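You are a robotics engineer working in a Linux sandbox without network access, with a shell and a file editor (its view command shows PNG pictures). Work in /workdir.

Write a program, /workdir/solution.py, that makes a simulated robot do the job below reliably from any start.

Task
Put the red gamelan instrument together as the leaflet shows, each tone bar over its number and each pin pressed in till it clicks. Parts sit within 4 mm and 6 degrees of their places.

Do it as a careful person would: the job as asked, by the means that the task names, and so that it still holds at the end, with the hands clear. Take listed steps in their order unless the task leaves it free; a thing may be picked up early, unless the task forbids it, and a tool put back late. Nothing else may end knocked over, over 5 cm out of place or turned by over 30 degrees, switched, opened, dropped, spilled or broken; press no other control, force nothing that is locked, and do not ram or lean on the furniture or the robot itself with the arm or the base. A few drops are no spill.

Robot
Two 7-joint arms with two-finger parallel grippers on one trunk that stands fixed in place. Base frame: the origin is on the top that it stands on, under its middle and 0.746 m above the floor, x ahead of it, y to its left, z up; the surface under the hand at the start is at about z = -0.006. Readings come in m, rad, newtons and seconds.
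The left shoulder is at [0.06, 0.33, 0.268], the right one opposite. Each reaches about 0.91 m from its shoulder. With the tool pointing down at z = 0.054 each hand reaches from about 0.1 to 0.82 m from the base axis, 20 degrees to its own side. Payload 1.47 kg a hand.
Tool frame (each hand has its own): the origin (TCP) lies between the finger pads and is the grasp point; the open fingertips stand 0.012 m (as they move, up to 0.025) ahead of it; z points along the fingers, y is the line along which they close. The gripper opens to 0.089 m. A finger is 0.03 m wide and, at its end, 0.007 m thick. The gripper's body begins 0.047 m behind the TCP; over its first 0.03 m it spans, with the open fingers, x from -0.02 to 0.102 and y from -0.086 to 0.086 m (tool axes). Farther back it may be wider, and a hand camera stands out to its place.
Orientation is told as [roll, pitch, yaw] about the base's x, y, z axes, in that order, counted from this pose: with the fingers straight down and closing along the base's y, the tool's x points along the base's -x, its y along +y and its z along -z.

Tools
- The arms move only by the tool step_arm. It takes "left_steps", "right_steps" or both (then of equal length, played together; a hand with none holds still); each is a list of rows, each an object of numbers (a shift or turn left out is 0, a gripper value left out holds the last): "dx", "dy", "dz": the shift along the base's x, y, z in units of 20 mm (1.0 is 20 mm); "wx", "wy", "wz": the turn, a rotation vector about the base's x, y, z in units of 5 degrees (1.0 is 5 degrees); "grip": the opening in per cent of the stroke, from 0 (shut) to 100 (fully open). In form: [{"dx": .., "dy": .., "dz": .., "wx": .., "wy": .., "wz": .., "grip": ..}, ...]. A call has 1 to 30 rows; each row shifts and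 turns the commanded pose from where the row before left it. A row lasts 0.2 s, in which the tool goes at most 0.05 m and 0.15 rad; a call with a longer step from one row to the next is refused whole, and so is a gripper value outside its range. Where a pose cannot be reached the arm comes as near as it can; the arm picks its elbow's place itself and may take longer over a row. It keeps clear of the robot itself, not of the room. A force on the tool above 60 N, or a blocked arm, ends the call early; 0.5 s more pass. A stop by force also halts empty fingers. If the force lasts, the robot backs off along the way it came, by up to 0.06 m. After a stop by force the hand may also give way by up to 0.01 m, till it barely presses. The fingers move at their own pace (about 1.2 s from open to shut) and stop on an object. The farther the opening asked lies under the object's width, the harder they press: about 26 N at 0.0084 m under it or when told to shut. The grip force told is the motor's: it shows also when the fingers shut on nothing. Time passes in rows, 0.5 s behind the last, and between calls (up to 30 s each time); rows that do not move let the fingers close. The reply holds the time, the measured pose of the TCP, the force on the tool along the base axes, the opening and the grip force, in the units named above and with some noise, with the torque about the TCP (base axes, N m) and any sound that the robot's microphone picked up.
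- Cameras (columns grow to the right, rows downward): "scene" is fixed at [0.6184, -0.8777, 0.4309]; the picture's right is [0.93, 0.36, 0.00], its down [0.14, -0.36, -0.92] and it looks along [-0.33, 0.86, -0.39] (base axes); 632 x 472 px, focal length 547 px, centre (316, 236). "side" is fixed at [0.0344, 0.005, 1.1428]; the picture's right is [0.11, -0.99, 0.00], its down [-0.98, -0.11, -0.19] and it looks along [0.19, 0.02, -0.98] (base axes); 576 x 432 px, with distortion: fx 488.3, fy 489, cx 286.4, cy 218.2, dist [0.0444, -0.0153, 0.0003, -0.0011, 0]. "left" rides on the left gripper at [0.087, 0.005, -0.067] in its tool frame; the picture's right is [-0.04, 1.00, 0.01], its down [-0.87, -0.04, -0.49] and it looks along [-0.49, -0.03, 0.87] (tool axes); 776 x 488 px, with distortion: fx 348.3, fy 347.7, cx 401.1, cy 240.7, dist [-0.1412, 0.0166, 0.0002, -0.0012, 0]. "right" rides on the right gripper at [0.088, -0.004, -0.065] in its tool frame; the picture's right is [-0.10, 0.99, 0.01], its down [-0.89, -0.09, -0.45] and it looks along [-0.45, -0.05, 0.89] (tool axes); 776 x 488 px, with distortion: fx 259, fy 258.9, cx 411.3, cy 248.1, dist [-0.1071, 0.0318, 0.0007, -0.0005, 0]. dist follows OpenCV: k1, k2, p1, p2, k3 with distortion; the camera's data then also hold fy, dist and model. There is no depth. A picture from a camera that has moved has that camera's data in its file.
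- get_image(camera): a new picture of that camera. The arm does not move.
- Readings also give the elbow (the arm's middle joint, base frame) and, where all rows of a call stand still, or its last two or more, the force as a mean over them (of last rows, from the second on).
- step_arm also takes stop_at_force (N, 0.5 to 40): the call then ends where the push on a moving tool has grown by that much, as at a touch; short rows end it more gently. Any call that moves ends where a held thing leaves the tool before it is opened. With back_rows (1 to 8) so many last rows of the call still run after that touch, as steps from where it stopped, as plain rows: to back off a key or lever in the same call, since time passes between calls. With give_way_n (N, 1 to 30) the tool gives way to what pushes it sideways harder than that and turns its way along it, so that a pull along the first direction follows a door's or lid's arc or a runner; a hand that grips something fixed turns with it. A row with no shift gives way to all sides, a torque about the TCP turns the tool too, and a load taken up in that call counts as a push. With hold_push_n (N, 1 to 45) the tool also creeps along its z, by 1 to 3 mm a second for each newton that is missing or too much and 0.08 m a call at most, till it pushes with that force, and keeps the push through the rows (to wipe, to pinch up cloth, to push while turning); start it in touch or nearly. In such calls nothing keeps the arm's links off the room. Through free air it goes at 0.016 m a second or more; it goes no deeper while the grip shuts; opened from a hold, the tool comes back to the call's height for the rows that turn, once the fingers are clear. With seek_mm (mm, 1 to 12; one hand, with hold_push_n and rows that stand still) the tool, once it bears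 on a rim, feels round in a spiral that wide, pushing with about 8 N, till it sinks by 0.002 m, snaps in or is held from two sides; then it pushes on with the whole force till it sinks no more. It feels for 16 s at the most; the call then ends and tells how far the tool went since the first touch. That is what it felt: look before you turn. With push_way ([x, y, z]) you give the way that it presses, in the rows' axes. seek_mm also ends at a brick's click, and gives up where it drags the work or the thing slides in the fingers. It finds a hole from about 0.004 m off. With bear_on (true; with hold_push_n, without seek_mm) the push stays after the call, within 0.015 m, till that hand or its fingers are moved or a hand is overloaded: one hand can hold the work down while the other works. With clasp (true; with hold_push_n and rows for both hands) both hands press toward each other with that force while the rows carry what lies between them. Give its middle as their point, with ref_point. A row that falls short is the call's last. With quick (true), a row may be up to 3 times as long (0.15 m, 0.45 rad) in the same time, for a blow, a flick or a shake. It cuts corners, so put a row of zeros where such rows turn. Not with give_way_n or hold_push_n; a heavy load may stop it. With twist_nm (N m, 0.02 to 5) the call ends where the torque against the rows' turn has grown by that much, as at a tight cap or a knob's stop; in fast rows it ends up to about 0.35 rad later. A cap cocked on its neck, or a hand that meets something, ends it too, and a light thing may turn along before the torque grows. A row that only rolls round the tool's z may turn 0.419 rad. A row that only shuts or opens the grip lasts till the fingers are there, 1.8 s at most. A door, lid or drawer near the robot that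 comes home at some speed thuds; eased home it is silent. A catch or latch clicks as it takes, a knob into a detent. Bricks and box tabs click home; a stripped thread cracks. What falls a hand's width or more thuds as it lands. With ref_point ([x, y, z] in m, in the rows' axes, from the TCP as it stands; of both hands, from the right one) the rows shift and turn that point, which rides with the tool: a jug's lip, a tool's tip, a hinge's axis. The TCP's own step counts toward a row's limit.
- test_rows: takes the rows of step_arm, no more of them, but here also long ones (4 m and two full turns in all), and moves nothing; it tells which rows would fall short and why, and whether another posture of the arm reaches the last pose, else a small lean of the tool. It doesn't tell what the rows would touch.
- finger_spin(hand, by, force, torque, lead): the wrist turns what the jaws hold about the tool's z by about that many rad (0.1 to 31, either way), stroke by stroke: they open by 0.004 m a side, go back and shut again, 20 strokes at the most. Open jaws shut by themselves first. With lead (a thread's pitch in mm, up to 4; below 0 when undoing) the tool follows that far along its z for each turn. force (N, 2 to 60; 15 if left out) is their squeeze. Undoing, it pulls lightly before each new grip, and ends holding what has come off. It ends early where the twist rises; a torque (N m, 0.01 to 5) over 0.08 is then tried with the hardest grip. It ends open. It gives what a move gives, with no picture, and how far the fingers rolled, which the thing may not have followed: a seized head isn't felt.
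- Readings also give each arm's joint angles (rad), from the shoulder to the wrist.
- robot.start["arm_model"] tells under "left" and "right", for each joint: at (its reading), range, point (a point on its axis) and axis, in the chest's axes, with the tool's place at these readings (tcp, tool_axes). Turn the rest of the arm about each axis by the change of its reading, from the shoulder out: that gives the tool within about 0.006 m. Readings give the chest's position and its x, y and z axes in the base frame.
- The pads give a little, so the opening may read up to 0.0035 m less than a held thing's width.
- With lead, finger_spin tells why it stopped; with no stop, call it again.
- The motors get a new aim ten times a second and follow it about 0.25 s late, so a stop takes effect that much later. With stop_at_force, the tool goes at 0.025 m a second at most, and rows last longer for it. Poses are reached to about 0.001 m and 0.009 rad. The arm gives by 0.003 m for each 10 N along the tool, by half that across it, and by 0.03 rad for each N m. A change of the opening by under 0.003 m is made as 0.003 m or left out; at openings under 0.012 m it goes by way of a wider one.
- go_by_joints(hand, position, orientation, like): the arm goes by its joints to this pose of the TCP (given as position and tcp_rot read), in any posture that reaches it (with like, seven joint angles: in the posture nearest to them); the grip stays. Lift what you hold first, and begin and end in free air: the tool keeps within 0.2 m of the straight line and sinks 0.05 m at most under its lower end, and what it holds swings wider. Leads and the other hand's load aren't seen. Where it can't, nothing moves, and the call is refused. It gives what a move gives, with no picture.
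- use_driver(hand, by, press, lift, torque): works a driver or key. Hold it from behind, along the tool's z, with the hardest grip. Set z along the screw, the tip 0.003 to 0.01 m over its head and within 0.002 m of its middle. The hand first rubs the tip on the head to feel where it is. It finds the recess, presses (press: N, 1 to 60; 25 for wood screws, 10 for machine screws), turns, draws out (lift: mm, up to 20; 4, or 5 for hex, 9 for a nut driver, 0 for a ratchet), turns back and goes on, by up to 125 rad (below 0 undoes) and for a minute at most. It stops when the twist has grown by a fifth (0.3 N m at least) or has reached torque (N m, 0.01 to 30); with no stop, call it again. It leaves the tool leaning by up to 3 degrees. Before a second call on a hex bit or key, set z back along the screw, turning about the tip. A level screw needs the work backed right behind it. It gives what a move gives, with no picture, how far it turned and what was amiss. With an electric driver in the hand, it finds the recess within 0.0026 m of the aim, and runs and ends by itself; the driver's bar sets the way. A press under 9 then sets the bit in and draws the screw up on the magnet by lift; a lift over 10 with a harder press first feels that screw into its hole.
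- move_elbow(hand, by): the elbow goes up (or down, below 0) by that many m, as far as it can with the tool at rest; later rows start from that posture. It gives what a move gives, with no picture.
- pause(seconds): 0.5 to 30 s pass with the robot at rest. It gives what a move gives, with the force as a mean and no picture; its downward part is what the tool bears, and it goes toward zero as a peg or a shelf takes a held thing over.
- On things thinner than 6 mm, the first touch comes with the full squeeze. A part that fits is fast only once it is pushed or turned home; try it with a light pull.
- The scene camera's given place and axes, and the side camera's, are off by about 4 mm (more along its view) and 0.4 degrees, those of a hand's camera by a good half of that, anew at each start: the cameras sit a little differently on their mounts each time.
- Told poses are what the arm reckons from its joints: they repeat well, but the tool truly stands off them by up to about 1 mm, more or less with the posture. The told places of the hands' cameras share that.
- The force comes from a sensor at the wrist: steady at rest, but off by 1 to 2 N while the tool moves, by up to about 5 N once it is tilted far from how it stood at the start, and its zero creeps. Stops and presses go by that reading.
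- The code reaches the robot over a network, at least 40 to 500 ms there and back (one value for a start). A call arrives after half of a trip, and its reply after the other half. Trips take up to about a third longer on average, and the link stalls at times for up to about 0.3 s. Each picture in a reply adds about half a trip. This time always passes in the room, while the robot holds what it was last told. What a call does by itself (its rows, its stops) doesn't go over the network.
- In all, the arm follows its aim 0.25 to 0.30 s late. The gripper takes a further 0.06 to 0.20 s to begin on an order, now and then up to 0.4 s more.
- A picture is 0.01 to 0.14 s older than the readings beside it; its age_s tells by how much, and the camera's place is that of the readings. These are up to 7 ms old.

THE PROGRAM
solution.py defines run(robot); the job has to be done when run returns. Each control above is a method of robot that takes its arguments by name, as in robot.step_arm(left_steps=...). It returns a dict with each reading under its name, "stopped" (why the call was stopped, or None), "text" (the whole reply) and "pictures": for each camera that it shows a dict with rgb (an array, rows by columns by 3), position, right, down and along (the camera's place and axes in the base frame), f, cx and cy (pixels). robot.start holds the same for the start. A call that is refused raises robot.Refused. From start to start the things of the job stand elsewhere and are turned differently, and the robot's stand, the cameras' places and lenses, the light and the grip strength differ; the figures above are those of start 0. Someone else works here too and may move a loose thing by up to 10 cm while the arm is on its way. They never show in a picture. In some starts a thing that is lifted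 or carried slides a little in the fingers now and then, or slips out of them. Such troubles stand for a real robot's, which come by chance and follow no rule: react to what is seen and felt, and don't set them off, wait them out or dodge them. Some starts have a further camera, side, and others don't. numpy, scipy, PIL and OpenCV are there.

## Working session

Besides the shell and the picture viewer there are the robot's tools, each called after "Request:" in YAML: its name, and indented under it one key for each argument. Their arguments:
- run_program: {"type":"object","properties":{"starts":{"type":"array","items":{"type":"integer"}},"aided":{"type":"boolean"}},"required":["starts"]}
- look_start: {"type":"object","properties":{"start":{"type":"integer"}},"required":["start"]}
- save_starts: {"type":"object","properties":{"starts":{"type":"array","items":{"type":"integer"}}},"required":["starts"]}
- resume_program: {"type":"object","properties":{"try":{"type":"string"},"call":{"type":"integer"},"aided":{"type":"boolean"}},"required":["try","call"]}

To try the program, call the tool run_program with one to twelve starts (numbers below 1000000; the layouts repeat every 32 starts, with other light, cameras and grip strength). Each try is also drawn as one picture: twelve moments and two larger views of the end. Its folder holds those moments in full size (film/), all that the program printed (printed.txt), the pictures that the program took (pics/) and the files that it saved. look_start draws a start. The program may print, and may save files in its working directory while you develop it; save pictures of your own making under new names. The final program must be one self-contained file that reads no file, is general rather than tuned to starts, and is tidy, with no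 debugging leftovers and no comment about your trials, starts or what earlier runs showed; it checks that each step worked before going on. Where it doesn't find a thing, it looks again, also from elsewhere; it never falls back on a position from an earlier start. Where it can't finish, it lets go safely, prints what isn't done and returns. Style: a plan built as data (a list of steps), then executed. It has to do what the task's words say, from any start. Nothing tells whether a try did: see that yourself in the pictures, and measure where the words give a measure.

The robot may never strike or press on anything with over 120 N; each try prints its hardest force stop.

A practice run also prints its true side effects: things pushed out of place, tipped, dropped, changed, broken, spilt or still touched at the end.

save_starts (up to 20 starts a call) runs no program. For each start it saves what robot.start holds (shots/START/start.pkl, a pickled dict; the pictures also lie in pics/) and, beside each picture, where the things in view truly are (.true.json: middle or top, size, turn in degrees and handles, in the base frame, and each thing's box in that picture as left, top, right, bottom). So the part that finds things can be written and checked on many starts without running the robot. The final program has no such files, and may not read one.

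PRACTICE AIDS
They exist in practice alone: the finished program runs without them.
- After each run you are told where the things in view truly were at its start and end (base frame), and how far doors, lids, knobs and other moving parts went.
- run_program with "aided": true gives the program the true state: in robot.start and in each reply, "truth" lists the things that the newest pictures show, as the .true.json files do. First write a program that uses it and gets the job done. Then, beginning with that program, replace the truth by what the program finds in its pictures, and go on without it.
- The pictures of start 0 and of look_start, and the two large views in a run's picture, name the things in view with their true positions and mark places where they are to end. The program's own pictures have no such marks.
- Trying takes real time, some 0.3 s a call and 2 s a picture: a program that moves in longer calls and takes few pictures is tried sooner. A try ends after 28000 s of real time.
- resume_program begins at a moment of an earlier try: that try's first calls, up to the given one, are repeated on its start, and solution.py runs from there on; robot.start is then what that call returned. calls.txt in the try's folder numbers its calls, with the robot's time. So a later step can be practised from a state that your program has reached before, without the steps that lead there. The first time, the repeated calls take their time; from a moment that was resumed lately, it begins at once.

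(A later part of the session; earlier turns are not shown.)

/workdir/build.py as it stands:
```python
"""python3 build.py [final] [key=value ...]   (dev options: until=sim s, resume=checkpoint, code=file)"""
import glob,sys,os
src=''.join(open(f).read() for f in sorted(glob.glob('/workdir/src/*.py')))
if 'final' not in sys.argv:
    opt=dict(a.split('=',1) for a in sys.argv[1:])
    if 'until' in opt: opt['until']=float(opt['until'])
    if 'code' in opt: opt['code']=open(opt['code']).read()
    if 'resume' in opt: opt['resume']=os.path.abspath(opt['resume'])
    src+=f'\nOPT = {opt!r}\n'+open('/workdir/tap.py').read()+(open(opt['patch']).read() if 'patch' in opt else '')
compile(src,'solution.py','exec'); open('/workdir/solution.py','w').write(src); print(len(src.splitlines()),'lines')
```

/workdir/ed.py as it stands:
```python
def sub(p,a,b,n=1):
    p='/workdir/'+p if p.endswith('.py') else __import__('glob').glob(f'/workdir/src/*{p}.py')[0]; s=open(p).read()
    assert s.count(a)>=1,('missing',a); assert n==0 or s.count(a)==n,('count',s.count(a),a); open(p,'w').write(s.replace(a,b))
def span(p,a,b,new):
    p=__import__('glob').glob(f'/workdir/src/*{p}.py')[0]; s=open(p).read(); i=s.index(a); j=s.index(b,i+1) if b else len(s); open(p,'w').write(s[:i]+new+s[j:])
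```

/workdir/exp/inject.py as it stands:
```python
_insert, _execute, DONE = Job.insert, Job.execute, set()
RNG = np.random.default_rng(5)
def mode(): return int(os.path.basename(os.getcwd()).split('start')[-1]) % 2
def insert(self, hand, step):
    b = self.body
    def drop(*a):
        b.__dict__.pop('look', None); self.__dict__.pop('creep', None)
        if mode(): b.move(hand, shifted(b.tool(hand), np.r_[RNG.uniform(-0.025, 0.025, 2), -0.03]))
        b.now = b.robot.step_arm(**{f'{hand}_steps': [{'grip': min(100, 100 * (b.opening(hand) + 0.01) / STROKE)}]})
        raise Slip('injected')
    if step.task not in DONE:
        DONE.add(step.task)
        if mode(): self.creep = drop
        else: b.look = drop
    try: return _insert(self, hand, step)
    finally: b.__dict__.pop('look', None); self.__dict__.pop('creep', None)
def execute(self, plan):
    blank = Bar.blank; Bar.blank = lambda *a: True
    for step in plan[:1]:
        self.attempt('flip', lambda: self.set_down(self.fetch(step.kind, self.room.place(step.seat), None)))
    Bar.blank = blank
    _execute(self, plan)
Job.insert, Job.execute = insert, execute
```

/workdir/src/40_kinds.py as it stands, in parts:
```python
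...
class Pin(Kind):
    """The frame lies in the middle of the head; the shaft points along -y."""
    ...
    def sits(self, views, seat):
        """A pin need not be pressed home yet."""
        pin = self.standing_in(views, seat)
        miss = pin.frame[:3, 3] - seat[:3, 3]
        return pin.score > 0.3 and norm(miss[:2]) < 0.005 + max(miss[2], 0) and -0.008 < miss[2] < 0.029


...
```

```bash
cd /workdir && n=$(grep '>> carry_out' runs/043_start170/log.txt | head -1 | sed 's/^\[\([0-9]*\).*/\1/'); ./lg 043_start170 $((n-8)) $((n+75)) 150 | grep -v ' [lr] go \|trough_drift\|seen_near\|follow_tr'; grep -n "60" runs/043_start170/texts.txt | grep -i "stop" | cut -c1-260 | head -3
```

```text
[205 444s] l st [0. 0. 14.3] p [331.2 -32.5 246. ] F [0.7 -1.4 0.4] w 49.7
[209 458s] r st [-0.1 -0.2 -156.6] sf=6.0 p [500. -350.3 33.3] F [0. -0.1 -4.2] w 40.0
[210 460s] r st [0. 0.3 -50.3] sf=3 p [500. -349.9 27.5] F [-0.1 -0.3 -2.8] w 40.0 TOUCH
[211 461s] r st [0 0 0] p [500. -349.9 27.6] F [0. -0.1 0.2] w 49.7
[212 463s] r st [0. 0. 30.] sf=20 p [500. -350.3 57.5] F [-0.2 -0.1 0.2] w 49.7
[213 464s] r st [0. 0. 132.1] p [499.5 -350.2 188.9] F [-0.7 -0.2 0. ] w 49.7
[213 464s] >> carry_out e30 lay tone bar 3 over its number
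[216 469s] r st [88.6 -9.2 -10.2] p [520.5 -410.9 183.8] F [0.2 0.3 -0.2] w 49.7
[218 470s] r st [49.1 -16.8 -1.3] p [569.1 -427.8 183.3] F [0. 0.8 -0.7] w 49.7
[219 470s] take_stock e31 tone bar 3 0.07 -> <tone bar 3 [498.7 -350.4 3.2] 0.92> (1.6s)
[219 470s] choose e32 <tone bar 3 [498.7 -350.4 3.2] 0.92> -> Way(1.4 right use 1 c 0.0 w 40 o 52) (0.8s)
[219 470s] >> pick_up e33 <tone bar 3 [498.7 -350.4 3.2] 0.92> Way(1.4 right use 1 c 0.0 w 40 o 52)
[220 474s] r st [0. 0. 8.9] p [569.3 -427.7 191.5] F [0.1 0.5 -0.7] w 49.7
[222 481s] r st [0 0 0] p [506.7 -305.5 189.5] F [-0.3 0. 0.1] w 52.4
[223 486s] r st [0.1 0.6 -117. ] sf=6.0 p [506.7 -305.1 72.1] F [-0.2 -0.2 -0.1] w 52.4
[225 488s] r st [0.1 0.2 -49.6] sf=4.0 p [507.6 -305.4 57.2] F [-0.5 -0.6 1.5] w 52.4 TOUCH
[226 491s] r st [0.1 0.3 50. ] sf=20 p [506.8 -305.3 106.3] F [-0.3 0. 0. ] w 52.4
[226 491s] !! pick_up e33 the fingers did not get hold of the tone bar 3
[226 491s] !! carry_out e30 the fingers did not get hold of the tone bar 3
[227 492s] r st [0. 0. 83.3] p [506.8 -305.3 189.5] F [-0.3 -0.2 0.1] w 52.4
[227 492s] >> carry_out e34 lay tone bar 3 over its number
[230 496s] r st [-47.6 22.2 -12.8] p [517.4 -324.6 193.4] F [-0.1 0. 0.4] w 52.4
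[232 498s] r st [-91.3 12.8 -1.4] p [426.4 -312.1 192.4] F [0.2 -0.3 0.4] w 52.4
[233 498s] take_stock e35 tone bar 3 0.07 -> <tone bar 3 [499.4 -350.5 6.6] 0.92> (1.6s)
[233 498s] choose e36 <tone bar 3 [499.4 -350.5 6.6] 0.92> -> Way(31.5 right use 2 c 6.0 w 41 o 53) (0.2s)
[233 498s] make_room e37 <tone bar 3 [499.4 -350.5 6.6] 0.92> -> False (0.0s)
[233 498s] >> pick_up e38 <tone bar 3 [499.4 -350.5 6.6] 0.92> Way(31.5 right use 2 c 6.0 w 41 o 53)
[235 508s] r st [-0.5 0.3 -114.9] sf=6.0 p [510.9 -308.4 74.7] F [-0.1 0. 0.3] w 52.4
[237 510s] r st [-2.8 1.1 -50.3] sf=4.0 p [510.8 -308.2 59.2] F [-1.2 0.4 2. ] w 52.4 TOUCH
[238 512s] r st [3.1 -0.7 49.9] sf=20 p [513.3 -309.4 108.5] F [-0.4 -0.2 -0.1] w 52.4
[238 512s] !! pick_up e38 the fingers did not get hold of the tone bar 3
[238 512s] !! carry_out e34 the fingers did not get hold of the tone bar 3
[239 514s] r st [0. 0. 81.1] p [513. -308.7 189.7] F [-0.2 0. 0.1] w 52.4
[239 514s] >> carry_out e39 lay tone bar 3 over its number
[242 517s] r st [-46.2 6. -3.4] p [477.6 -288.3 181.5] F [0.3 -0.3 0.8] w 52.4
[244 519s] r st [-83.5 19.7 3.6] p [393.7 -269. 185.8] F [0.9 -0.6 1.2] w 52.4
[245 519s] take_stock e40 tone bar 3 0.07 -> <tone bar 3 [499.1 -350.1 3.2] 0.93> (1.8s)
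[245 519s] choose e41 <tone bar 3 [499.1 -350.1 3.2] 0.93> -> Way(3.5 right use 1 c 2.4 w 40 o 52) (0.7s)
[245 519s] >> pick_up e42 <tone bar 3 [499.1 -350.1 3.2] 0.93> Way(3.5 right use 1 c 2.4 w 40 o 52)
[246 523s] r st [0. 0. 13.] p [394.1 -269. 198.5] F [0.8 -0.5 1.2] w 52.4
[248 531s] r st [-0.6 0.4 -117.8] sf=6.0 p [492.5 -387.5 71.9] F [0.1 -0.3 0.4] w 52.4
[250 534s] r st [0.1 0.2 -49.4] sf=4.0 p [492.4 -387.4 23.2] F [-0.3 0. 0.1] w 52.4
[251 535s] r st [0 0 0] p [492.4 -387.4 23.4] F [0.3 0.1 0.5] w 40.3
[252 537s] r st [0. 0. 30.] sf=40 p [492.9 -387.7 53.1] F [-0.1 -0.4 -4.1] w 40.3
[253 538s] r st [0. 0. 136.5] p [491.9 -388. 189.3] F [0.1 -0.1 -4.6] w 40.3
[253 538s] >> hand_over e43 right
[256 544s] l st [0 0 0] p [215.5 485.6 560. ] F [0.1 0.4 0.3] w 52.4
[258 548s] l st [-2.8 -19.8 -1.6] p [387.3 -51.4 221.9] F [0.4 -0.8 0.4] w 52.4
[259 550s] l st [-4.2 -30.3 -1.8] sf=4.0 p [383.5 -82.2 219.6] F [0.5 -0.7 0.2] w 52.4
[260 552s] l st [0 0 0] p [388. -81.2 227.6] F [4.4 1.2 12.2] w 0.0
[261 556s] l st [0 0 0] p [391. -81. 233.2] F [0.6 -0.7 0.3] w 52.4
[262 558s] l st [6.6 49.5 1.7] sf=20 p [390.7 -30.9 221.2] F [0.5 -1. 0.3] w 52.4
[262 558s] !! hand_over e43 the left hand did not get hold of the tone bar 3
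[262 558s] !! carry_out e39 the left hand did not get hold of the tone bar 3
[263 559s] l st [0. 0. 19.5] p [390.2 -31.6 240.5] F [0.6 -0.8 0.5] w 52.4
[264 560s] r st [0 0 0] p [341.8 -115.8 229.9] F [3.3 0.9 -6.2] w 40.3
[264 560s] >> set_down e44 right
[265 562s] r st [0. 0. 17.4] p [341.4 -115.8 247. ] F [2.9 1. -6.3] w 40.3
[269 576s] r st [0. 0.7 -156.2] sf=6.0 p [179.5 -550.1 33.4] F [-0.2 0.1 -4.3] w 40.3
[270 578s] r st [0.5 0.1 -49.8] sf=3 p [179.9 -550.3 27.2] F [-0.2 -0.1 -4.4] w 40.3 TOUCH
[271 579s] r st [0 0 0] p [179.9 -550.3 27.2] F [0.1 0.1 0.2] w 50.8
[272 581s] r st [0. 0. 30.] sf=20 p [180.2 -550.1 57.2] F [-0.1 -0.1 0.3] w 50.8
[273 583s] r st [0. 0. 132.4] p [180.1 -549.8 189.6] F [0. 0.4 -0.4] w 50.8
[273 583s] >> carry_out e45 lay tone bar 3 over its number
[276 587s] r st [-27.9 76.9 -8.5] p [242.7 -519.2 248.6] F [-0.5 0. 0.1] w 50.8
[278 588s] r st [28.4 72.8 -13.5] p [271.6 -446.5 235.2] F [-0.2 0.2 0.9] w 50.8
[279 588s] take_stock e46 tone bar 3 0.07 -> <tone bar 3 [219.6 -551.1 3.2] 0.88> (1.6s)
[279 588s] choose e47 <tone bar 3 [219.6 -551.1 3.2] 0.88> -> Way(1.1 right use 1 c 0.0 w 40 o 52) (0.8s)
[279 588s] >> pick_up e48 <tone bar 3 [219.6 -551.1 3.2] 0.88> Way(1.1 right use 1 c 0.0 w 40 o 52)
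[281 595s] r st [0 0 0] p [265.8 -551.6 189.7] F [-0.3 0. 0. ] w 50.8
[282 601s] r st [-0.1 0.3 -117.2] sf=6.0 p [265.1 -551.4 72.4] F [-0.1 -0.1 0.5] w 50.8
[284 604s] r st [0.6 0.1 -49.9] sf=4.0 p [266.6 -551.5 22.3] F [-0.1 -0.2 0.1] w 50.8
[285 605s] r st [0 0 0] p [266.6 -551.2 22.5] F [0. 0.2 0.1] w 39.6
[286 607s] r st [0. 0. 30.] sf=40 p [266.4 -551. 52. ] F [0. -0.3 -4.4] w 39.6
[287 609s] r st [0. 0. 137.6] p [265.8 -550.3 189.6] F [0. -0.5 -4.3] w 39.6
[287 609s] >> hand_over e49 right
63:stops so far: 1, the hardest at 60 N
64:stopped in row 11 (left hand): the force on the tool passed its limit at 60 N (the readings are from after the stop); the commanded pose is now the measured one
87:stops so far: 1, the hardest at 60 N
```

```bash
cd /workdir && cat > /tmp/e.py <<'E'
from ed import *
sub('kinds','0.005 + max(miss[2], 0)','0.005 + 1.2 * max(miss[2], 0)')
E
PYTHONPATH=. python3 /tmp/e.py; sed 's/for step in plan\[:1\]/for step in plan[:0]/' exp/inject.py > exp/inject2.py; python3 build.py until=1500 patch=exp/inject2.py only=2,3,9,10,14,16
```

```text
2321 lines
```

Request:
run_program:
  starts: [160,162]

```text
start 160: the program ran to its end; ended at 796 s after 381 calls; force stops 0; side effects: none; picture: runs/044_start160/film.png
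truly, at the start (base frame, m): saron trough middle [0.297, 0.015, 0.035], turned -89.0 degrees; tone bar middle [0.277, -0.403, 0.019], turned 180.0 degrees; tone bar middle [0.152, 0.414, 0.017], turned 179.0 degrees; tone bar middle [0.334, -0.412, 0.019], turned 1.0 degrees; tone bar middle [0.304, 0.417, 0.017], turned 0.0 degrees; tone bar middle [0.233, 0.411, 0.017], turned -12.0 degrees; tone bar middle [0.375, 0.445, 0.017], turned -3.0 degrees; tone bar middle [0.21, -0.392, 0.019], turned 176.0 degrees; end scroll middle [0.518, 0.298, 0.015], turned -15.0 degrees; end scroll middle [0.474, -0.193, 0.051], turned 112.0 degrees; wooden mallet middle [0.437, -0.363, 0.024], turned -108.0 degrees; bar pin middle [0.544, 0.375, 0.002], turned -125.0 degrees; bar pin middle [0.168, 0.026, 0.002], turned -90.0 degrees; bar pin middle [0.498, 0.433, 0.002], turned 137.0 degrees; bar pin middle [0.5, -0.058, 0.002], turned -115.0 degrees; bar pin middle [0.41, 0.048, 0.002], turned -169.0 degrees
truly, at the end (base frame, m): saron trough middle [0.297, 0.015, 0.035], turned -89.0 degrees; tone bar middle [0.282, -0.403, 0.019], turned -180.0 degrees; tone bar middle [0.152, 0.414, 0.016], turned 179.0 degrees; tone bar middle [0.323, 0.078, 0.061], turned -89.0 degrees; tone bar middle [0.326, 0.015, 0.061], turned -89.0 degrees; tone bar middle [0.233, 0.411, 0.017], turned -12.0 degrees; tone bar middle [0.375, 0.445, 0.017], turned -3.0 degrees; tone bar middle [0.21, -0.392, 0.019], turned 176.0 degrees; end scroll middle [0.518, 0.298, 0.015], turned -15.0 degrees; end scroll middle [0.32, 0.265, 0.08], turned 91.0 degrees; wooden mallet middle [0.21, 0.021, 0.031], turned -89.0 degrees; bar pin middle [0.544, 0.375, 0.002], turned -125.0 degrees; bar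 pin middle [0.168, 0.026, 0.002], turned -90.0 degrees; bar pin middle [0.278, 0.014, 0.057], turned -77.0 degrees; bar pin middle [0.5, -0.058, 0.002], turned -115.0 degrees; bar pin middle [0.41, 0.048, 0.002], turned -169.0 degrees
Trying to lay tone bar 3 over its number: injected
Trying to lay tone bar 4 over its number: injected
Trying to press in the pin of tone bar 3: injected
Trying to press in the pin of tone bar 4: injected
Trying to fit the left scroll: injected
Trying to lay the mallet in its cradles: injected
The instrument is complete.
real 1142 cpu 152 sim 796 calls 381 MB 329

start 162: the program ran to its end; ended at 1069 s after 514 calls; force stops 0; side effects: none; picture: runs/044_start162/film.png
truly, at the start (base frame, m): saron trough middle [0.288, -0.2, 0.033], turned -90.0 degrees; tone bar middle [0.29, -0.572, 0.018], turned 173.0 degrees; tone bar middle [0.36, 0.205, 0.017], turned -2.0 degrees; tone bar middle [0.142, 0.169, 0.017], turned -174.0 degrees; tone bar middle [0.271, 0.205, 0.017], turned 17.0 degrees; tone bar middle [0.367, -0.591, 0.018], turned -2.0 degrees; tone bar middle [0.213, 0.192, 0.017], turned -169.0 degrees; tone bar middle [0.222, -0.561, 0.018], turned 158.0 degrees; end scroll middle [0.537, 0.119, 0.014], turned -29.0 degrees; end scroll middle [0.578, -0.488, 0.014], turned -79.0 degrees; wooden mallet middle [0.45, -0.589, 0.023], turned -98.0 degrees; bar pin middle [0.504, -0.163, 0.001], turned -173.0 degrees; bar pin middle [0.503, -0.226, 0.001], turned 82.0 degrees; bar pin middle [0.515, -0.07, 0.001], turned 104.0 degrees; bar pin middle [0.413, -0.074, 0.001], turned 140.0 degrees; bar pin middle [0.457, -0.34, 0.001], turned 14.0 degrees
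truly, at the end (base frame, m): saron trough middle [0.288, -0.2, 0.033], turned -90.0 degrees; tone bar middle [0.29, -0.572, 0.018], turned 173.0 degrees; tone bar middle [0.36, 0.205, 0.017], turned -2.0 degrees; tone bar middle [0.313, -0.142, 0.057], turned -90.0 degrees; tone bar middle [0.312, -0.201, 0.057], turned -90.0 degrees; tone bar middle [0.367, -0.591, 0.018], turned -2.0 degrees; tone bar middle [0.213, 0.192, 0.017], turned -169.0 degrees; tone bar middle [0.222, -0.561, 0.018], turned 158.0 degrees; end scroll middle [0.539, 0.119, 0.014], turned -30.0 degrees; end scroll middle [0.312, 0.035, 0.075], turned 91.0 degrees; wooden mallet middle [0.205, -0.193, 0.029], turned -90.0 degrees; bar pin middle [0.269, -0.2, 0.053], turned -25.0 degrees; bar pin middle [0.51, -0.197, 0.001], turned -7.0 degrees; bar pin middle [0.266, -0.142, 0.054], turned 91.0 degrees; bar pin middle [0.413, -0.074, 0.001], turned 140.0 degrees; bar pin middle [0.457, -0.34, 0.001], turned 14.0 degrees
Trying to lay tone bar 3 over its number: injected
Trying to lay tone bar 4 over its number: injected
Trying to press in the pin of tone bar 3: injected
Trying to press in the pin of tone bar 4: the pin is no longer where it was
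Trying to press in the pin of tone bar 4: injected
Trying to fit the left scroll: injected
Trying to lay the mallet in its cradles: injected
The instrument is complete.
real 1536 cpu 228 sim 1069 calls 514 MB 323
```

```bash
cd /workdir && for s in 160 162; do echo == $s; ./lg 044_start$s 0 999 130 | grep ' sits \|0.03 ->\|!! carry\|>> pick_up' | cut -c1-110 | sed 's/^\[[0-9 s]*\] //' | grep -v 'Way.*use 1' | head -44; done; python3 build.py final; grep -n "open(\|pickle\|OPT\|inject\|truth\|import " solution.py; python3 -m pyflakes solution.py 2>&1 | head
```

```text
== 160
>> pick_up e8 <tone bar 3 [334.4 -412.8 18.5] 0.92> Way(1.4 right use 0 c 0.0 w 40 o 52)
!! carry_out e5 injected
sits e11 lay tone bar 3 over its number -> True (0.3s)
take_stock e12 tone bar 3 0.03 -> <tone bar 3 [323.3 75. 60.6] 0.88> (1.7s)
>> pick_up e14 <tone bar 3 [323.3 75. 60.6] 0.88> Way(1.9 right use 0 c 0.4 w 40 o 52)
sits e17 lay tone bar 3 over its number -> True (0.1s)
>> pick_up e21 <tone bar 4 [303.9 416.1 16.1] 0.94> Way(0.7 left use 0 c 0.0 w 40 o 52)
!! carry_out e18 injected
sits e24 lay tone bar 4 over its number -> True (0.2s)
take_stock e25 tone bar 4 0.03 -> <tone bar 4 [325.4 14.5 60.1] 0.91> (1.0s)
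>> pick_up e27 <tone bar 4 [325.4 14.5 60.1] 0.91> Way(1.5 left use 0 c 0.4 w 40 o 52)
sits e30 lay tone bar 4 over its number -> True (0.1s)
!! carry_out e31 injected
sits e38 press in the pin of tone bar 3 -> True (0.1s)
>> pick_up e40 <pin [270.8 76.6 71.8] 0.83> Way(1.9 right use 0 c 0.0 w 16 o 28)
!! carry_out e42 injected
sits e50 press in the pin of tone bar 4 -> True (0.1s)
>> pick_up e52 <pin [271.3 12.6 75.5] 0.76> Way(2.1 right use 0 c 0.0 w 16 o 28)
>> pick_up e57 <scroll [475.4 -193. 49.9] 0.66> Way(0.3 right use 0 c 0.0 w 42 o 54)
!! carry_out e54 injected
sits e60 fit the left scroll -> True (0.3s)
take_stock e61 scroll 0.03 -> <scroll [319.3 264. 77.5] 0.56> (7.7s)
>> pick_up e63 <scroll [319.3 264. 77.5] 0.56> Way(0.8 left use 0 c 0.0 w 42 o 54)
sits e65 fit the left scroll -> True (0.2s)
>> pick_up e69 <mallet [437.2 -362.5 25.5] 0.77> Way(4.0 right use 0 c 0.4 w 14 o 26)
!! carry_out e66 injected
sits e72 lay the mallet in its cradles -> True (0.1s)
take_stock e73 mallet 0.03 -> <mallet [210.3 20.3 32.2] 0.62> (0.4s)
>> pick_up e75 <mallet [210.3 20.3 32.2] 0.62> Way(2.0 right use 0 c 0.5 w 14 o 26)
sits e77 lay the mallet in its cradles -> True (0.1s)
sits e78 fit the left scroll -> True (0.2s)
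sits e79 lay the mallet in its cradles -> True (0.1s)
== 162
>> pick_up e8 <tone bar 3 [141.8 168.5 17.4] 0.93> Way(3.5 right use 0 c 0.7 w 38 o 50)
!! carry_out e5 injected
sits e11 lay tone bar 3 over its number -> True (0.3s)
take_stock e12 tone bar 3 0.03 -> <tone bar 3 [313.5 -141.3 56.8] 0.91> (1.7s)
>> pick_up e14 <tone bar 3 [313.5 -141.3 56.8] 0.91> Way(1.7 left use 0 c 0.4 w 38 o 50)
sits e17 lay tone bar 3 over its number -> True (0.1s)
>> pick_up e21 <tone bar 4 [270.4 205.4 17.9] 0.93> Way(0.8 left use 0 c 0.0 w 38 o 50)
!! carry_out e18 injected
sits e24 lay tone bar 4 over its number -> True (0.2s)
take_stock e25 tone bar 4 0.03 -> <tone bar 4 [312.2 -200.2 57.2] 0.91> (1.3s)
>> pick_up e27 <tone bar 4 [312.2 -200.2 57.2] 0.91> Way(1.7 left use 0 c 0.4 w 38 o 50)
sits e30 lay tone bar 4 over its number -> True (0.1s)
!! carry_out e31 injected
sits e38 press in the pin of tone bar 3 -> True (0.1s)
>> pick_up e40 <pin [265.9 -141.7 67.9] 0.65> Way(1.4 left use 0 c 0.0 w 15 o 27)
!! carry_out e42 the pin is no longer where it was
>> pick_up e51 <pin [503. -163.1 1.1] 0.92> Way(7.1 right use 2 c 0.6 w 18 o 30)
!! carry_out e47 injected
sits e59 press in the pin of tone bar 4 -> True (0.1s)
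>> pick_up e61 <pin [269.5 -199.8 68.4] 0.72> Way(1.5 right use 0 c 0.0 w 15 o 27)
>> pick_up e66 <scroll [577.9 -486.3 13.6] 0.83> Way(8.1 right use 2 c 0.0 w 44 o 56)
>> pick_up e70 <scroll [519.9 197.4 31. ] 0.68> Way(11.5 left use 2 c 0.1 w 54 o 66)
!! carry_out e63 injected
sits e78 fit the left scroll -> True (0.3s)
take_stock e79 scroll 0.03 -> <scroll [313.1 34.8 73.3] 0.49> (8.7s)
>> pick_up e81 <scroll [313.1 34.8 73.3] 0.49> Way(1.3 left use 0 c 0.0 w 40 o 52)
sits e83 fit the left scroll -> True (0.3s)
>> pick_up e87 <mallet [449.3 -588. 24. ] 0.69> Way(11.2 right use 2 c 3.1 w 13 o 25)
>> pick_up e93 <mallet [551.2 184.9 8.2] 0.87> Way(3.5 left use 0 c 0.0 w 13 o 25)
!! carry_out e84 injected
sits e96 lay the mallet in its cradles -> True (0.1s)
take_stock e97 mallet 0.03 -> <mallet [204.8 -191. 30. ] 0.62> (0.5s)
>> pick_up e99 <mallet [204.8 -191. 30. ] 0.62> Way(6.0 left use 0 c 0.5 w 13 o 25)
sits e101 lay the mallet in its cradles -> True (0.1s)
sits e102 fit the left scroll -> True (0.3s)
sits e103 lay the mallet in its cradles -> True (0.1s)
2166 lines
8:import itertools
9:from collections import Counter, namedtuple
10:from contextlib import suppress
12:import cv2
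13:import numpy as np
14:from scipy import ndimage
15:from scipy.spatial import ConvexHull, KDTree
16:from scipy.spatial.transform import Rotation
python3.13: No module named pyflakes
```

```bash
cd /workdir && cp solution.py final_v2.py && rm -rf src_v2 && cp -r src src_v2; df -h /workdir | tail -1
```

```text
/dev/vda        252G   23G   59G  28% /
```

Request:
run_program:
  starts: [184,185,186,187,188,189,190,191]

```text
start 184: the program ran to its end; ended at 1360 s after 686 calls; force stops 0; side effects: none; picture: runs/045_start184/film.png
truly, at the start (base frame, m): saron trough middle [0.307, 0.194, 0.031], turned -86.0 degrees; tone bar middle [0.271, -0.132, 0.019], turned 166.0 degrees; tone bar middle [0.349, 0.588, 0.019], turned -13.0 degrees; tone bar middle [0.193, 0.604, 0.019], turned -179.0 degrees; tone bar middle [0.28, 0.575, 0.019], turned -4.0 degrees; tone bar middle [0.417, 0.555, 0.019], turned 161.0 degrees; tone bar middle [0.324, -0.175, 0.019], turned -15.0 degrees; tone bar middle [0.202, -0.109, 0.019], turned 145.0 degrees; end scroll middle [0.503, 0.593, 0.013], turned 17.0 degrees; end scroll middle [0.594, -0.126, 0.013], turned -113.0 degrees; wooden mallet middle [0.469, -0.149, 0.022], turned -104.0 degrees; bar pin middle [0.507, 0.145, 0.001], turned 0.0 degrees; bar pin middle [0.539, 0.164, 0.001], turned 7.0 degrees; bar pin middle [0.159, 0.31, 0.002], turned -26.0 degrees; bar pin middle [0.636, -0.009, 0.002], turned 178.0 degrees; bar pin middle [0.523, 0.204, 0.001], turned 67.0 degrees
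truly, at the end (base frame, m): saron trough middle [0.307, 0.194, 0.031], turned -86.0 degrees; tone bar middle [0.32, 0.359, 0.054], turned -86.0 degrees; tone bar middle [0.323, 0.305, 0.054], turned -86.0 degrees; tone bar middle [0.328, 0.249, 0.054], turned -86.0 degrees; tone bar middle [0.332, 0.196, 0.054], turned -86.0 degrees; tone bar middle [0.336, 0.142, 0.054], turned -86.0 degrees; tone bar middle [0.338, 0.088, 0.054], turned -86.0 degrees; tone bar middle [0.342, 0.033, 0.054], turned -86.0 degrees; end scroll middle [0.346, -0.025, 0.07], turned -86.0 degrees; end scroll middle [0.315, 0.417, 0.07], turned 94.0 degrees; wooden mallet middle [0.229, 0.196, 0.027], turned -86.0 degrees; bar pin middle [0.268, 0.355, 0.051], turned 87.0 degrees; bar pin middle [0.29, 0.193, 0.051], turned -78.0 degrees; bar pin middle [0.297, 0.139, 0.051], turned 128.0 degrees; bar pin middle [0.304, 0.085, 0.051], turned -92.0 degrees; bar pin middle [0.283, 0.247, 0.052], turned 88.0 degrees
Trying to press in the pin of tone bar 1: the pin is no longer where it was
The instrument is complete.

start 185: the program ran to its end; ended at 1424 s after 772 calls; force stops 0; side effects: none; picture: runs/045_start185/film.png
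truly, at the start (base frame, m): saron trough middle [0.272, -0.108, 0.03], turned -97.0 degrees; tone bar middle [0.375, 0.287, 0.018], turned -4.0 degrees; tone bar middle [0.236, 0.3, 0.018], turned -21.0 degrees; tone bar middle [0.213, -0.481, 0.017], turned -13.0 degrees; tone bar middle [0.273, -0.507, 0.017], turned 178.0 degrees; tone bar middle [0.437, 0.274, 0.018], turned -171.0 degrees; tone bar middle [0.135, -0.473, 0.017], turned -3.0 degrees; tone bar middle [0.295, 0.302, 0.018], turned -25.0 degrees; end scroll middle [0.483, 0.072, 0.044], turned -115.0 degrees; end scroll middle [0.568, -0.449, 0.013], turned -100.0 degrees; wooden mallet middle [0.397, -0.527, 0.021], turned -99.0 degrees; bar pin middle [0.506, 0.016, 0.001], turned 69.0 degrees; bar pin middle [0.432, -0.265, 0.001], turned -74.0 degrees; bar pin middle [0.531, 0.24, 0.001], turned 112.0 degrees; bar pin middle [0.228, 0.177, 0.001], turned -88.0 degrees; bar pin middle [0.405, -0.193, 0.001], turned -117.0 degrees
truly, at the end (base frame, m): saron trough middle [0.272, -0.108, 0.03], turned -97.0 degrees; tone bar middle [0.316, 0.049, 0.053], turned -98.0 degrees; tone bar middle [0.309, -0.004, 0.053], turned -97.0 degrees; tone bar middle [0.303, -0.056, 0.053], turned -97.0 degrees; tone bar middle [0.296, -0.111, 0.053], turned -97.0 degrees; tone bar middle [0.288, -0.164, 0.053], turned -97.0 degrees; tone bar middle [0.282, -0.219, 0.053], turned -98.0 degrees; tone bar middle [0.275, -0.271, 0.053], turned -97.0 degrees; end scroll middle [0.268, -0.328, 0.069], turned -97.0 degrees; end scroll middle [0.324, 0.106, 0.069], turned 83.0 degrees; wooden mallet middle [0.196, -0.091, 0.027], turned -97.0 degrees; bar pin middle [0.251, -0.16, 0.05], turned 75.0 degrees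; bar pin middle [0.266, 0.056, 0.05], turned 83.0 degrees; bar pin middle [0.263, 0.002, 0.05], turned -97.0 degrees; bar pin middle [0.255, -0.106, 0.05], turned -92.0 degrees; bar pin middle [0.248, -0.213, 0.05], turned -110.0 degrees
Trying to press in the pin of tone bar 1: the pin slipped
Trying to press in the pin of tone bar 1: the right arm was stopped: stopped (right hand): the held thing left the tool; the commanded pose is now the measured one
Trying to press in the pin of tone bar 7: the pin slipped
The instrument is complete.

start 186: the program ran to its end; ended at 1576 s after 770 calls; force stops 0; side effects: none; picture: runs/045_start186/film.png
truly, at the start (base frame, m): saron trough middle [0.304, 0.175, 0.032], turned -93.0 degrees; tone bar middle [0.319, -0.156, 0.019], turned 22.0 degrees; tone bar middle [0.301, 0.545, 0.018], turned 155.0 degrees; tone bar middle [0.378, -0.157, 0.019], turned -155.0 degrees; tone bar middle [0.367, 0.529, 0.018], turned 170.0 degrees; tone bar middle [0.157, 0.6, 0.018], turned -37.0 degrees; tone bar middle [0.226, 0.59, 0.018], turned 129.0 degrees; tone bar middle [0.251, -0.17, 0.019], turned -171.0 degrees; end scroll middle [0.555, 0.422, 0.014], turned 79.0 degrees; end scroll middle [0.6, -0.096, 0.014], turned 172.0 degrees; wooden mallet middle [0.358, -0.297, 0.007], turned 9.0 degrees; bar pin middle [0.464, 0.309, 0.002], turned -141.0 degrees; bar pin middle [0.528, 0.505, 0.002], turned -1.0 degrees; bar pin middle [0.556, 0.171, 0.002], turned 137.0 degrees; bar pin middle [0.612, 0.465, 0.002], turned 34.0 degrees; bar pin middle [0.438, 0.113, 0.002], turned 121.0 degrees
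truly, at the end (base frame, m): saron trough middle [0.304, 0.175, 0.032], turned -93.0 degrees; tone bar middle [0.336, 0.338, 0.054], turned -93.0 degrees; tone bar middle [0.334, 0.282, 0.054], turned -93.0 degrees; tone bar middle [0.331, 0.228, 0.054], turned -93.0 degrees; tone bar middle [0.329, 0.173, 0.054], turned -93.0 degrees; tone bar middle [0.325, 0.12, 0.054], turned -93.0 degrees; tone bar middle [0.322, 0.065, 0.054], turned -93.0 degrees; tone bar middle [0.319, 0.011, 0.054], turned -93.0 degrees; end scroll middle [0.316, -0.046, 0.071], turned -93.0 degrees; end scroll middle [0.339, 0.394, 0.071], turned 87.0 degrees; wooden mallet middle [0.227, 0.185, 0.028], turned -93.0 degrees; bar pin middle [0.287, 0.176, 0.052], turned -103.0 degrees; bar pin middle [0.286, 0.285, 0.052], turned -94.0 degrees; bar pin middle [0.287, 0.231, 0.052], turned 94.0 degrees; bar pin middle [0.288, 0.013, 0.052], turned 94.0 degrees; bar pin middle [0.288, 0.068, 0.052], turned 102.0 degrees
Trying to fit the right scroll: the fingers did not get hold of the scroll
The instrument is complete.

start 187: the program ran to its end; ended at 1778 s after 845 calls; force stops 0; side effects: none; picture: runs/045_start187/film.png
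truly, at the start (base frame, m): saron trough middle [0.271, -0.192, 0.028], turned -97.0 degrees; tone bar middle [0.133, -0.569, 0.016], turned -33.0 degrees; tone bar middle [0.325, 0.191, 0.015], turned -18.0 degrees; tone bar middle [0.4, 0.185, 0.015], turned -21.0 degrees; tone bar middle [0.201, 0.265, 0.015], turned -41.0 degrees; tone bar middle [0.271, 0.237, 0.015], turned -24.0 degrees; tone bar middle [0.194, -0.588, 0.016], turned -38.0 degrees; tone bar middle [0.076, -0.513, 0.016], turned -59.0 degrees; end scroll middle [0.433, -0.036, 0.042], turned -110.0 degrees; end scroll middle [0.565, -0.511, 0.01], turned -143.0 degrees; wooden mallet middle [0.383, -0.558, 0.018], turned -134.0 degrees; bar pin middle [0.534, -0.116, -0.002], turned -137.0 degrees; bar pin middle [0.526, -0.262, -0.002], turned -169.0 degrees; bar pin middle [0.529, -0.199, -0.002], turned -108.0 degrees; bar pin middle [0.449, 0.123, -0.002], turned 96.0 degrees; bar pin middle [0.518, 0.031, -0.002], turned 170.0 degrees
truly, at the end (base frame, m): saron trough middle [0.271, -0.192, 0.028], turned -97.0 degrees; tone bar middle [0.315, -0.028, 0.051], turned -97.0 degrees; tone bar middle [0.309, -0.084, 0.051], turned -97.0 degrees; tone bar middle [0.302, -0.14, 0.051], turned -97.0 degrees; tone bar middle [0.295, -0.194, 0.051], turned -97.0 degrees; tone bar middle [0.287, -0.251, 0.051], turned -96.0 degrees; tone bar middle [0.282, -0.307, 0.051], turned -97.0 degrees; tone bar middle [0.276, -0.363, 0.051], turned -97.0 degrees; end scroll middle [0.268, -0.421, 0.069], turned -97.0 degrees; end scroll middle [0.322, 0.03, 0.069], turned 83.0 degrees; wooden mallet middle [0.192, -0.176, 0.024], turned -97.0 degrees; bar pin middle [0.25, -0.246, 0.048],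 turned -108.0 degrees; bar pin middle [0.26, -0.078, 0.048], turned 94.0 degrees; bar pin middle [0.263, -0.022, 0.048], turned -32.0 degrees; bar pin middle [0.257, -0.134, 0.048], turned 83.0 degrees; bar pin middle [0.253, -0.19, 0.048], turned 77.0 degrees
Trying to lay tone bar 5 over its number: the tone bar 5 slipped
Trying to press in the pin of tone bar 1: the pin is no longer where it was
The instrument is complete.

start 188: the program ran to its end; ended at 1728 s after 838 calls; force stops 0; side effects: none; picture: runs/045_start188/film.png
truly, at the start (base frame, m): saron trough middle [0.315, 0.194, 0.03], turned -85.0 degrees; tone bar middle [0.247, 0.56, 0.014], turned -155.0 degrees; tone bar middle [0.121, 0.543, 0.014], turned 22.0 degrees; tone bar middle [0.325, -0.173, 0.015], turned 27.0 degrees; tone bar middle [0.274, -0.19, 0.015], turned 25.0 degrees; tone bar middle [0.197, 0.54, 0.014], turned -153.0 degrees; tone bar middle [0.396, -0.149, 0.015], turned -147.0 degrees; tone bar middle [0.308, 0.59, 0.014], turned -160.0 degrees; end scroll middle [0.631, 0.499, 0.011], turned -89.0 degrees; end scroll middle [0.68, -0.115, 0.011], turned -33.0 degrees; wooden mallet middle [0.551, -0.261, 0.004], turned -174.0 degrees; bar pin middle [0.52, 0.333, -0.001], turned -10.0 degrees; bar pin middle [0.535, 0.087, -0.001], turned -155.0 degrees; bar pin middle [0.528, 0.242, -0.001], turned -59.0 degrees; bar pin middle [0.664, -0.072, -0.001], turned 137.0 degrees; bar pin middle [0.451, 0.202, -0.001], turned -92.0 degrees
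truly, at the end (base frame, m): saron trough middle [0.316, 0.193, 0.03], turned -85.0 degrees; tone bar middle [0.325, 0.368, 0.054], turned -84.0 degrees; tone bar middle [0.331, 0.31, 0.054], turned -85.0 degrees; tone bar middle [0.334, 0.254, 0.054], turned -84.0 degrees; tone bar middle [0.34, 0.196, 0.054], turned -85.0 degrees; tone bar middle [0.346, 0.137, 0.054], turned -84.0 degrees; tone bar middle [0.351, 0.08, 0.054], turned -84.0 degrees; tone bar middle [0.357, 0.021, 0.054], turned -85.0 degrees; end scroll middle [0.362, -0.04, 0.072], turned -85.0 degrees; end scroll middle [0.319, 0.43, 0.072], turned 96.0 degrees; wooden mallet middle [0.232, 0.193, 0.026], turned -85.0 degrees; bar pin middle [0.297, 0.191, 0.051], turned -90.0 degrees; bar pin middle [0.279, 0.306, 0.052], turned -81.0 degrees; bar pin middle [0.306, 0.133, 0.051], turned -85.0 degrees; bar pin middle [0.27, 0.363, 0.052], turned -97.0 degrees; bar pin middle [0.324, 0.018, 0.052], turned 87.0 degrees
Trying to lay tone bar 2 over its number: the tone bar 2 slipped
Trying to lay tone bar 4 over its number: the tone bar 4 slipped
Trying to press in the pin of tone bar 2: the pin slipped
Trying to press in the pin of tone bar 7: the fingers did not get hold of the pin
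The instrument is complete.

start 189: the program ran to its end; ended at 1828 s after 860 calls; force stops 0; side effects: none; picture: runs/045_start189/film.png
truly, at the start (base frame, m): saron trough middle [0.289, 0.02, 0.038], turned -87.0 degrees; tone bar middle [0.314, 0.373, 0.024], turned 1.0 degrees; tone bar middle [0.302, -0.392, 0.021], turned -19.0 degrees; tone bar middle [0.437, 0.392, 0.024], turned 177.0 degrees; tone bar middle [0.373, 0.395, 0.024], turned 5.0 degrees; tone bar middle [0.241, 0.378, 0.024], turned -167.0 degrees; tone bar middle [0.373, -0.412, 0.021], turned -16.0 degrees; tone bar middle [0.231, -0.379, 0.021], turned -6.0 degrees; end scroll middle [0.025, 0.219, 0.019], turned 119.0 degrees; end scroll middle [0.463, -0.175, 0.054], turned 99.0 degrees; wooden mallet middle [0.598, -0.277, 0.011], turned -155.0 degrees; bar pin middle [0.559, 0.304, 0.006], turned 80.0 degrees; bar pin middle [0.498, -0.083, 0.006], turned 88.0 degrees; bar pin middle [0.529, -0.187, 0.006], turned -161.0 degrees; bar pin middle [0.462, -0.111, 0.006], turned -11.0 degrees; bar pin middle [0.424, 0.014, 0.006], turned -82.0 degrees
truly, at the end (base frame, m): saron trough middle [0.29, 0.02, 0.038], turned -87.0 degrees; tone bar middle [0.308, 0.198, 0.063], turned -87.0 degrees; tone bar middle [0.31, 0.14, 0.063], turned -87.0 degrees; tone bar middle [0.313, 0.079, 0.063], turned -87.0 degrees; tone bar middle [0.315, 0.02, 0.063], turned -88.0 degrees; tone bar middle [0.319, -0.039, 0.063], turned -87.0 degrees; tone bar middle [0.321, -0.096, 0.063], turned -87.0 degrees; tone bar middle [0.323, -0.157, 0.063], turned -88.0 degrees; end scroll middle [0.305, 0.261, 0.081], turned 92.0 degrees; end scroll middle [0.326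, -0.219, 0.081], turned -87.0 degrees; wooden mallet middle [0.204, 0.024, 0.034], turned -88.0 degrees; bar pin middle [0.258, 0.137, 0.06], turned -76.0 degrees; bar pin middle [0.252, 0.196, 0.06], turned -80.0 degrees; bar pin middle [0.29, -0.158, 0.06], turned 83.0 degrees; bar pin middle [0.265, 0.078, 0.06], turned 100.0 degrees; bar pin middle [0.283, -0.099, 0.06], turned -76.0 degrees
Trying to lay tone bar 4 over its number: the tone bar 4 slipped
Trying to lay tone bar 4 over its number: the tone bar 4 slipped
Trying to press in the pin of tone bar 1: the fingers did not get hold of the pin
Trying to press in the pin of tone bar 6: the pin is no longer where it was
Trying to press in the pin of tone bar 7: the fingers did not get hold of the pin
The instrument is complete.

start 190: the program ran to its end; ended at 1544 s after 793 calls; force stops 0; side effects: none; picture: runs/045_start190/film.png
truly, at the start (base frame, m): saron trough middle [0.331, -0.114, 0.031], turned -87.0 degrees; tone bar middle [0.235, -0.52, 0.019], turned 179.0 degrees; tone bar middle [0.163, 0.198, 0.016], turned -168.0 degrees; tone bar middle [0.314, -0.515, 0.019], turned 11.0 degrees; tone bar middle [0.305, 0.225, 0.016], turned -176.0 degrees; tone bar middle [0.362, 0.223, 0.016], turned -174.0 degrees; tone bar middle [0.234, 0.224, 0.016], turned 23.0 degrees; tone bar middle [0.156, -0.522, 0.019], turned -177.0 degrees; end scroll middle [0.48, 0.087, 0.046], turned -102.0 degrees; end scroll middle [0.517, -0.311, 0.046], turned 66.0 degrees; wooden mallet middle [0.435, -0.53, 0.022], turned -88.0 degrees; bar pin middle [0.491, 0.275, 0.001], turned -12.0 degrees; bar pin middle [0.458, -0.139, 0.001], turned 98.0 degrees; bar pin middle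 [0.179, 0.052, 0.001], turned 116.0 degrees; bar pin middle [0.531, 0.2, 0.001], turned 62.0 degrees; bar pin middle [0.555, -0.035, 0.001], turned 50.0 degrees
truly, at the end (base frame, m): saron trough middle [0.331, -0.114, 0.031], turned -87.0 degrees; tone bar middle [0.348, 0.054, 0.054], turned -87.0 degrees; tone bar middle [0.35, -0.002, 0.054], turned -87.0 degrees; tone bar middle [0.353, -0.057, 0.054], turned -87.0 degrees; tone bar middle [0.355, -0.111, 0.054], turned -87.0 degrees; tone bar middle [0.359, -0.168, 0.054], turned -86.0 degrees; tone bar middle [0.361, -0.224, 0.054], turned -87.0 degrees; tone bar middle [0.364, -0.279, 0.054], turned -88.0 degrees; end scroll middle [0.366, -0.337, 0.071], turned -87.0 degrees; end scroll middle [0.344, 0.112, 0.071], turned 93.0 degrees; wooden mallet middle [0.251, -0.108, 0.027], turned -87.0 degrees; bar pin middle [0.296, 0.051, 0.052], turned 5.0 degrees; bar pin middle [0.332, -0.28, 0.051], turned -61.0 degrees; bar pin middle [0.314, -0.114, 0.051], turned -90.0 degrees; bar pin middle [0.302, -0.004, 0.051], turned -81.0 degrees; bar pin middle [0.308, -0.059, 0.051], turned -80.0 degrees
Trying to press in the pin of tone bar 1: the fingers did not get hold of the pin
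Trying to press in the pin of tone bar 1: the trough is not where it was
Trying to check the finished instrument: the mallet has left its place
The instrument is complete.

start 191: the program ran to its end; ended at 1337 s after 698 calls; force stops 0; side effects: none; picture: runs/045_start191/film.png
truly, at the start (base frame, m): saron trough middle [0.311, 0.205, 0.037], turned -96.0 degrees; tone bar middle [0.174, 0.585, 0.024], turned -178.0 degrees; tone bar middle [0.192, -0.207, 0.025], turned 178.0 degrees; tone bar middle [0.326, 0.588, 0.024], turned 170.0 degrees; tone bar middle [0.267, -0.218, 0.025], turned 163.0 degrees; tone bar middle [0.126, -0.215, 0.025], turned -175.0 degrees; tone bar middle [0.395, 0.595, 0.024], turned -173.0 degrees; tone bar middle [0.271, 0.595, 0.024], turned 175.0 degrees; end scroll middle [0.509, 0.452, 0.019], turned -125.0 degrees; end scroll middle [0.591, -0.107, 0.019], turned 75.0 degrees; wooden mallet middle [0.362, -0.165, 0.027], turned -90.0 degrees; bar pin middle [0.607, 0.551, 0.007], turned 54.0 degrees; bar pin middle [0.523, 0.336, 0.007], turned 29.0 degrees; bar pin middle [0.479, -0.105, 0.007], turned -171.0 degrees; bar pin middle [0.146, 0.113, 0.007], turned -130.0 degrees; bar pin middle [0.514, 0.118, 0.007], turned 140.0 degrees
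truly, at the end (base frame, m): saron trough middle [0.311, 0.205, 0.037], turned -96.0 degrees; tone bar middle [0.352, 0.367, 0.06], turned -96.0 degrees; tone bar middle [0.347, 0.313, 0.06], turned -95.0 degrees; tone bar middle [0.341, 0.257, 0.06], turned -96.0 degrees; tone bar middle [0.335, 0.203, 0.06], turned -95.0 degrees; tone bar middle [0.329, 0.148, 0.06], turned -95.0 degrees; tone bar middle [0.324, 0.093, 0.06], turned -96.0 degrees; tone bar middle [0.318, 0.039, 0.06], turned -96.0 degrees; end scroll middle [0.312, -0.02, 0.077], turned -95.0 degrees; end scroll middle [0.357, 0.425, 0.077], turned 84.0 degrees; wooden mallet middle [0.234, 0.22, 0.033], turned -96.0 degrees; bar pin middle [0.296, 0.262, 0.057], turned -107.0 degrees; bar pin middle [0.294, 0.207, 0.057], turned 93.0 degrees; bar pin middle [0.298, 0.317, 0.057], turned -97.0 degrees; bar pin middle [0.287, 0.041, 0.057], turned -93.0 degrees; bar pin middle [0.292, 0.152, 0.057], turned -88.0 degrees
The instrument is complete.
```

```bash
cd /workdir && ls runs/045_start190 runs/045_start190/film | head -40; ls runs/045_start190/pics | tail -30 | tr '\n' ' '; python3 -c "
from PIL import Image; print(Image.open('runs/045_start190/film.png').size)"; grep -n "not where it was" src/*.py; sed -n '/def trough_drift/,/^class /p' src/50_room.py
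```

```text
runs/045_start190:
calls.txt
film
film.png
pics
printed.txt
solution.py

runs/045_start190/film:
00_0s.png
01_32s.png
02_114s.png
03_165s.png
04_234s.png
05_368s.png
06_512s.png
07_780s.png
08_916s.png
09_1072s.png
10_1323s.png
11_1544s.png
822_right.json 822_right.png 824_right.json 824_right.png 826_right.json 826_right.png 828_right.json 828_right.png 830_right.json 830_right.png 832_right.json 832_right.png 834_left.json 834_left.png 836_left.json 836_left.png 838_left.json 838_left.png 840_right.json 840_right.png 842_right.json 842_right.png 844_right.json 844_right.png 846_right.json 846_right.png 848_right.json 848_right.png 850_right.json 850_right.png (1280, 1000)
src/50_room.py:129:            raise Setback("the trough is not where it was")
    def trough_drift(self, views, reach=0.0):
        """The move that takes the trough to where these views show it: about where it was, or within reach of that.

        Several views can do without the mortises, which the scrolls may cover.
        """
        shape = TROUGH if len(views) == 1 else PLAIN_TROUGH
        frame = known = self.trough @ pose(self.scale * np.eye(3))
        if reach:
            near = np.arange(-reach, reach, 0.02)
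            frame = locate(TROUGH_TOP, views, frame @ level_poses(near, near, 0, range(-30, 31, 6)), 0.02)
            frame, _ = trace(shape, views, frame, (0.01, 0.01, 1e-5, 0.03, 1e-5), WIDE[2:])
        seen, share = trace(shape, views, frame, (0.002, 0.002, 1e-5, 0.005, 1e-5), (8, 5, 3, 2))
        if share < 0.32:
            raise Setback("the trough is not where it was")
        return seen @ inv(known)

    def follow_trough(self, views, reach=0.0):
        """Takes over the trough's place from several views, if it has moved by more than they may err."""
        moved = self.trough_drift(views, reach) @ self.trough
        if norm(carry(moved - self.trough, TROUGH.middles)).max() > 0.0015:
            self.trough = moved


def clutter_heights(views, cells, table_z, levels, part):
    """How high wood or brass may stand on each cell: up to where some view looks past both it and the part."""
    points = cells[..., None, :] + (table_z + levels)[:, None] * EZ
    blocked = np.ones(points.shape[:-1], bool)
    for view in views:
        unsure, cover = points[blocked], np.zeros(view.size[::-1], np.float32)
        cover[tuple(np.clip(view.project(part.points).round().astype(int), 0, view.size - 1).T[::-1])] = 1
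        cover = ndimage.grey_closing(cover, int(0.014 * view.focal[0] / norm(part.centre - view.eye)) + 1)
        warmth = cover + view.log @ np.float32(RED - (GREEN + BLUE) / 2)
        blocked[blocked] = ~view.sees(unsure) | (pick(warmth, view.project(unsure)) > 0.12)
        blocked = np.logical_and.accumulate(blocked, -1)
    return np.append(-FAR, levels + 0.003)[blocked.sum(-1)]


class Clutter:
```

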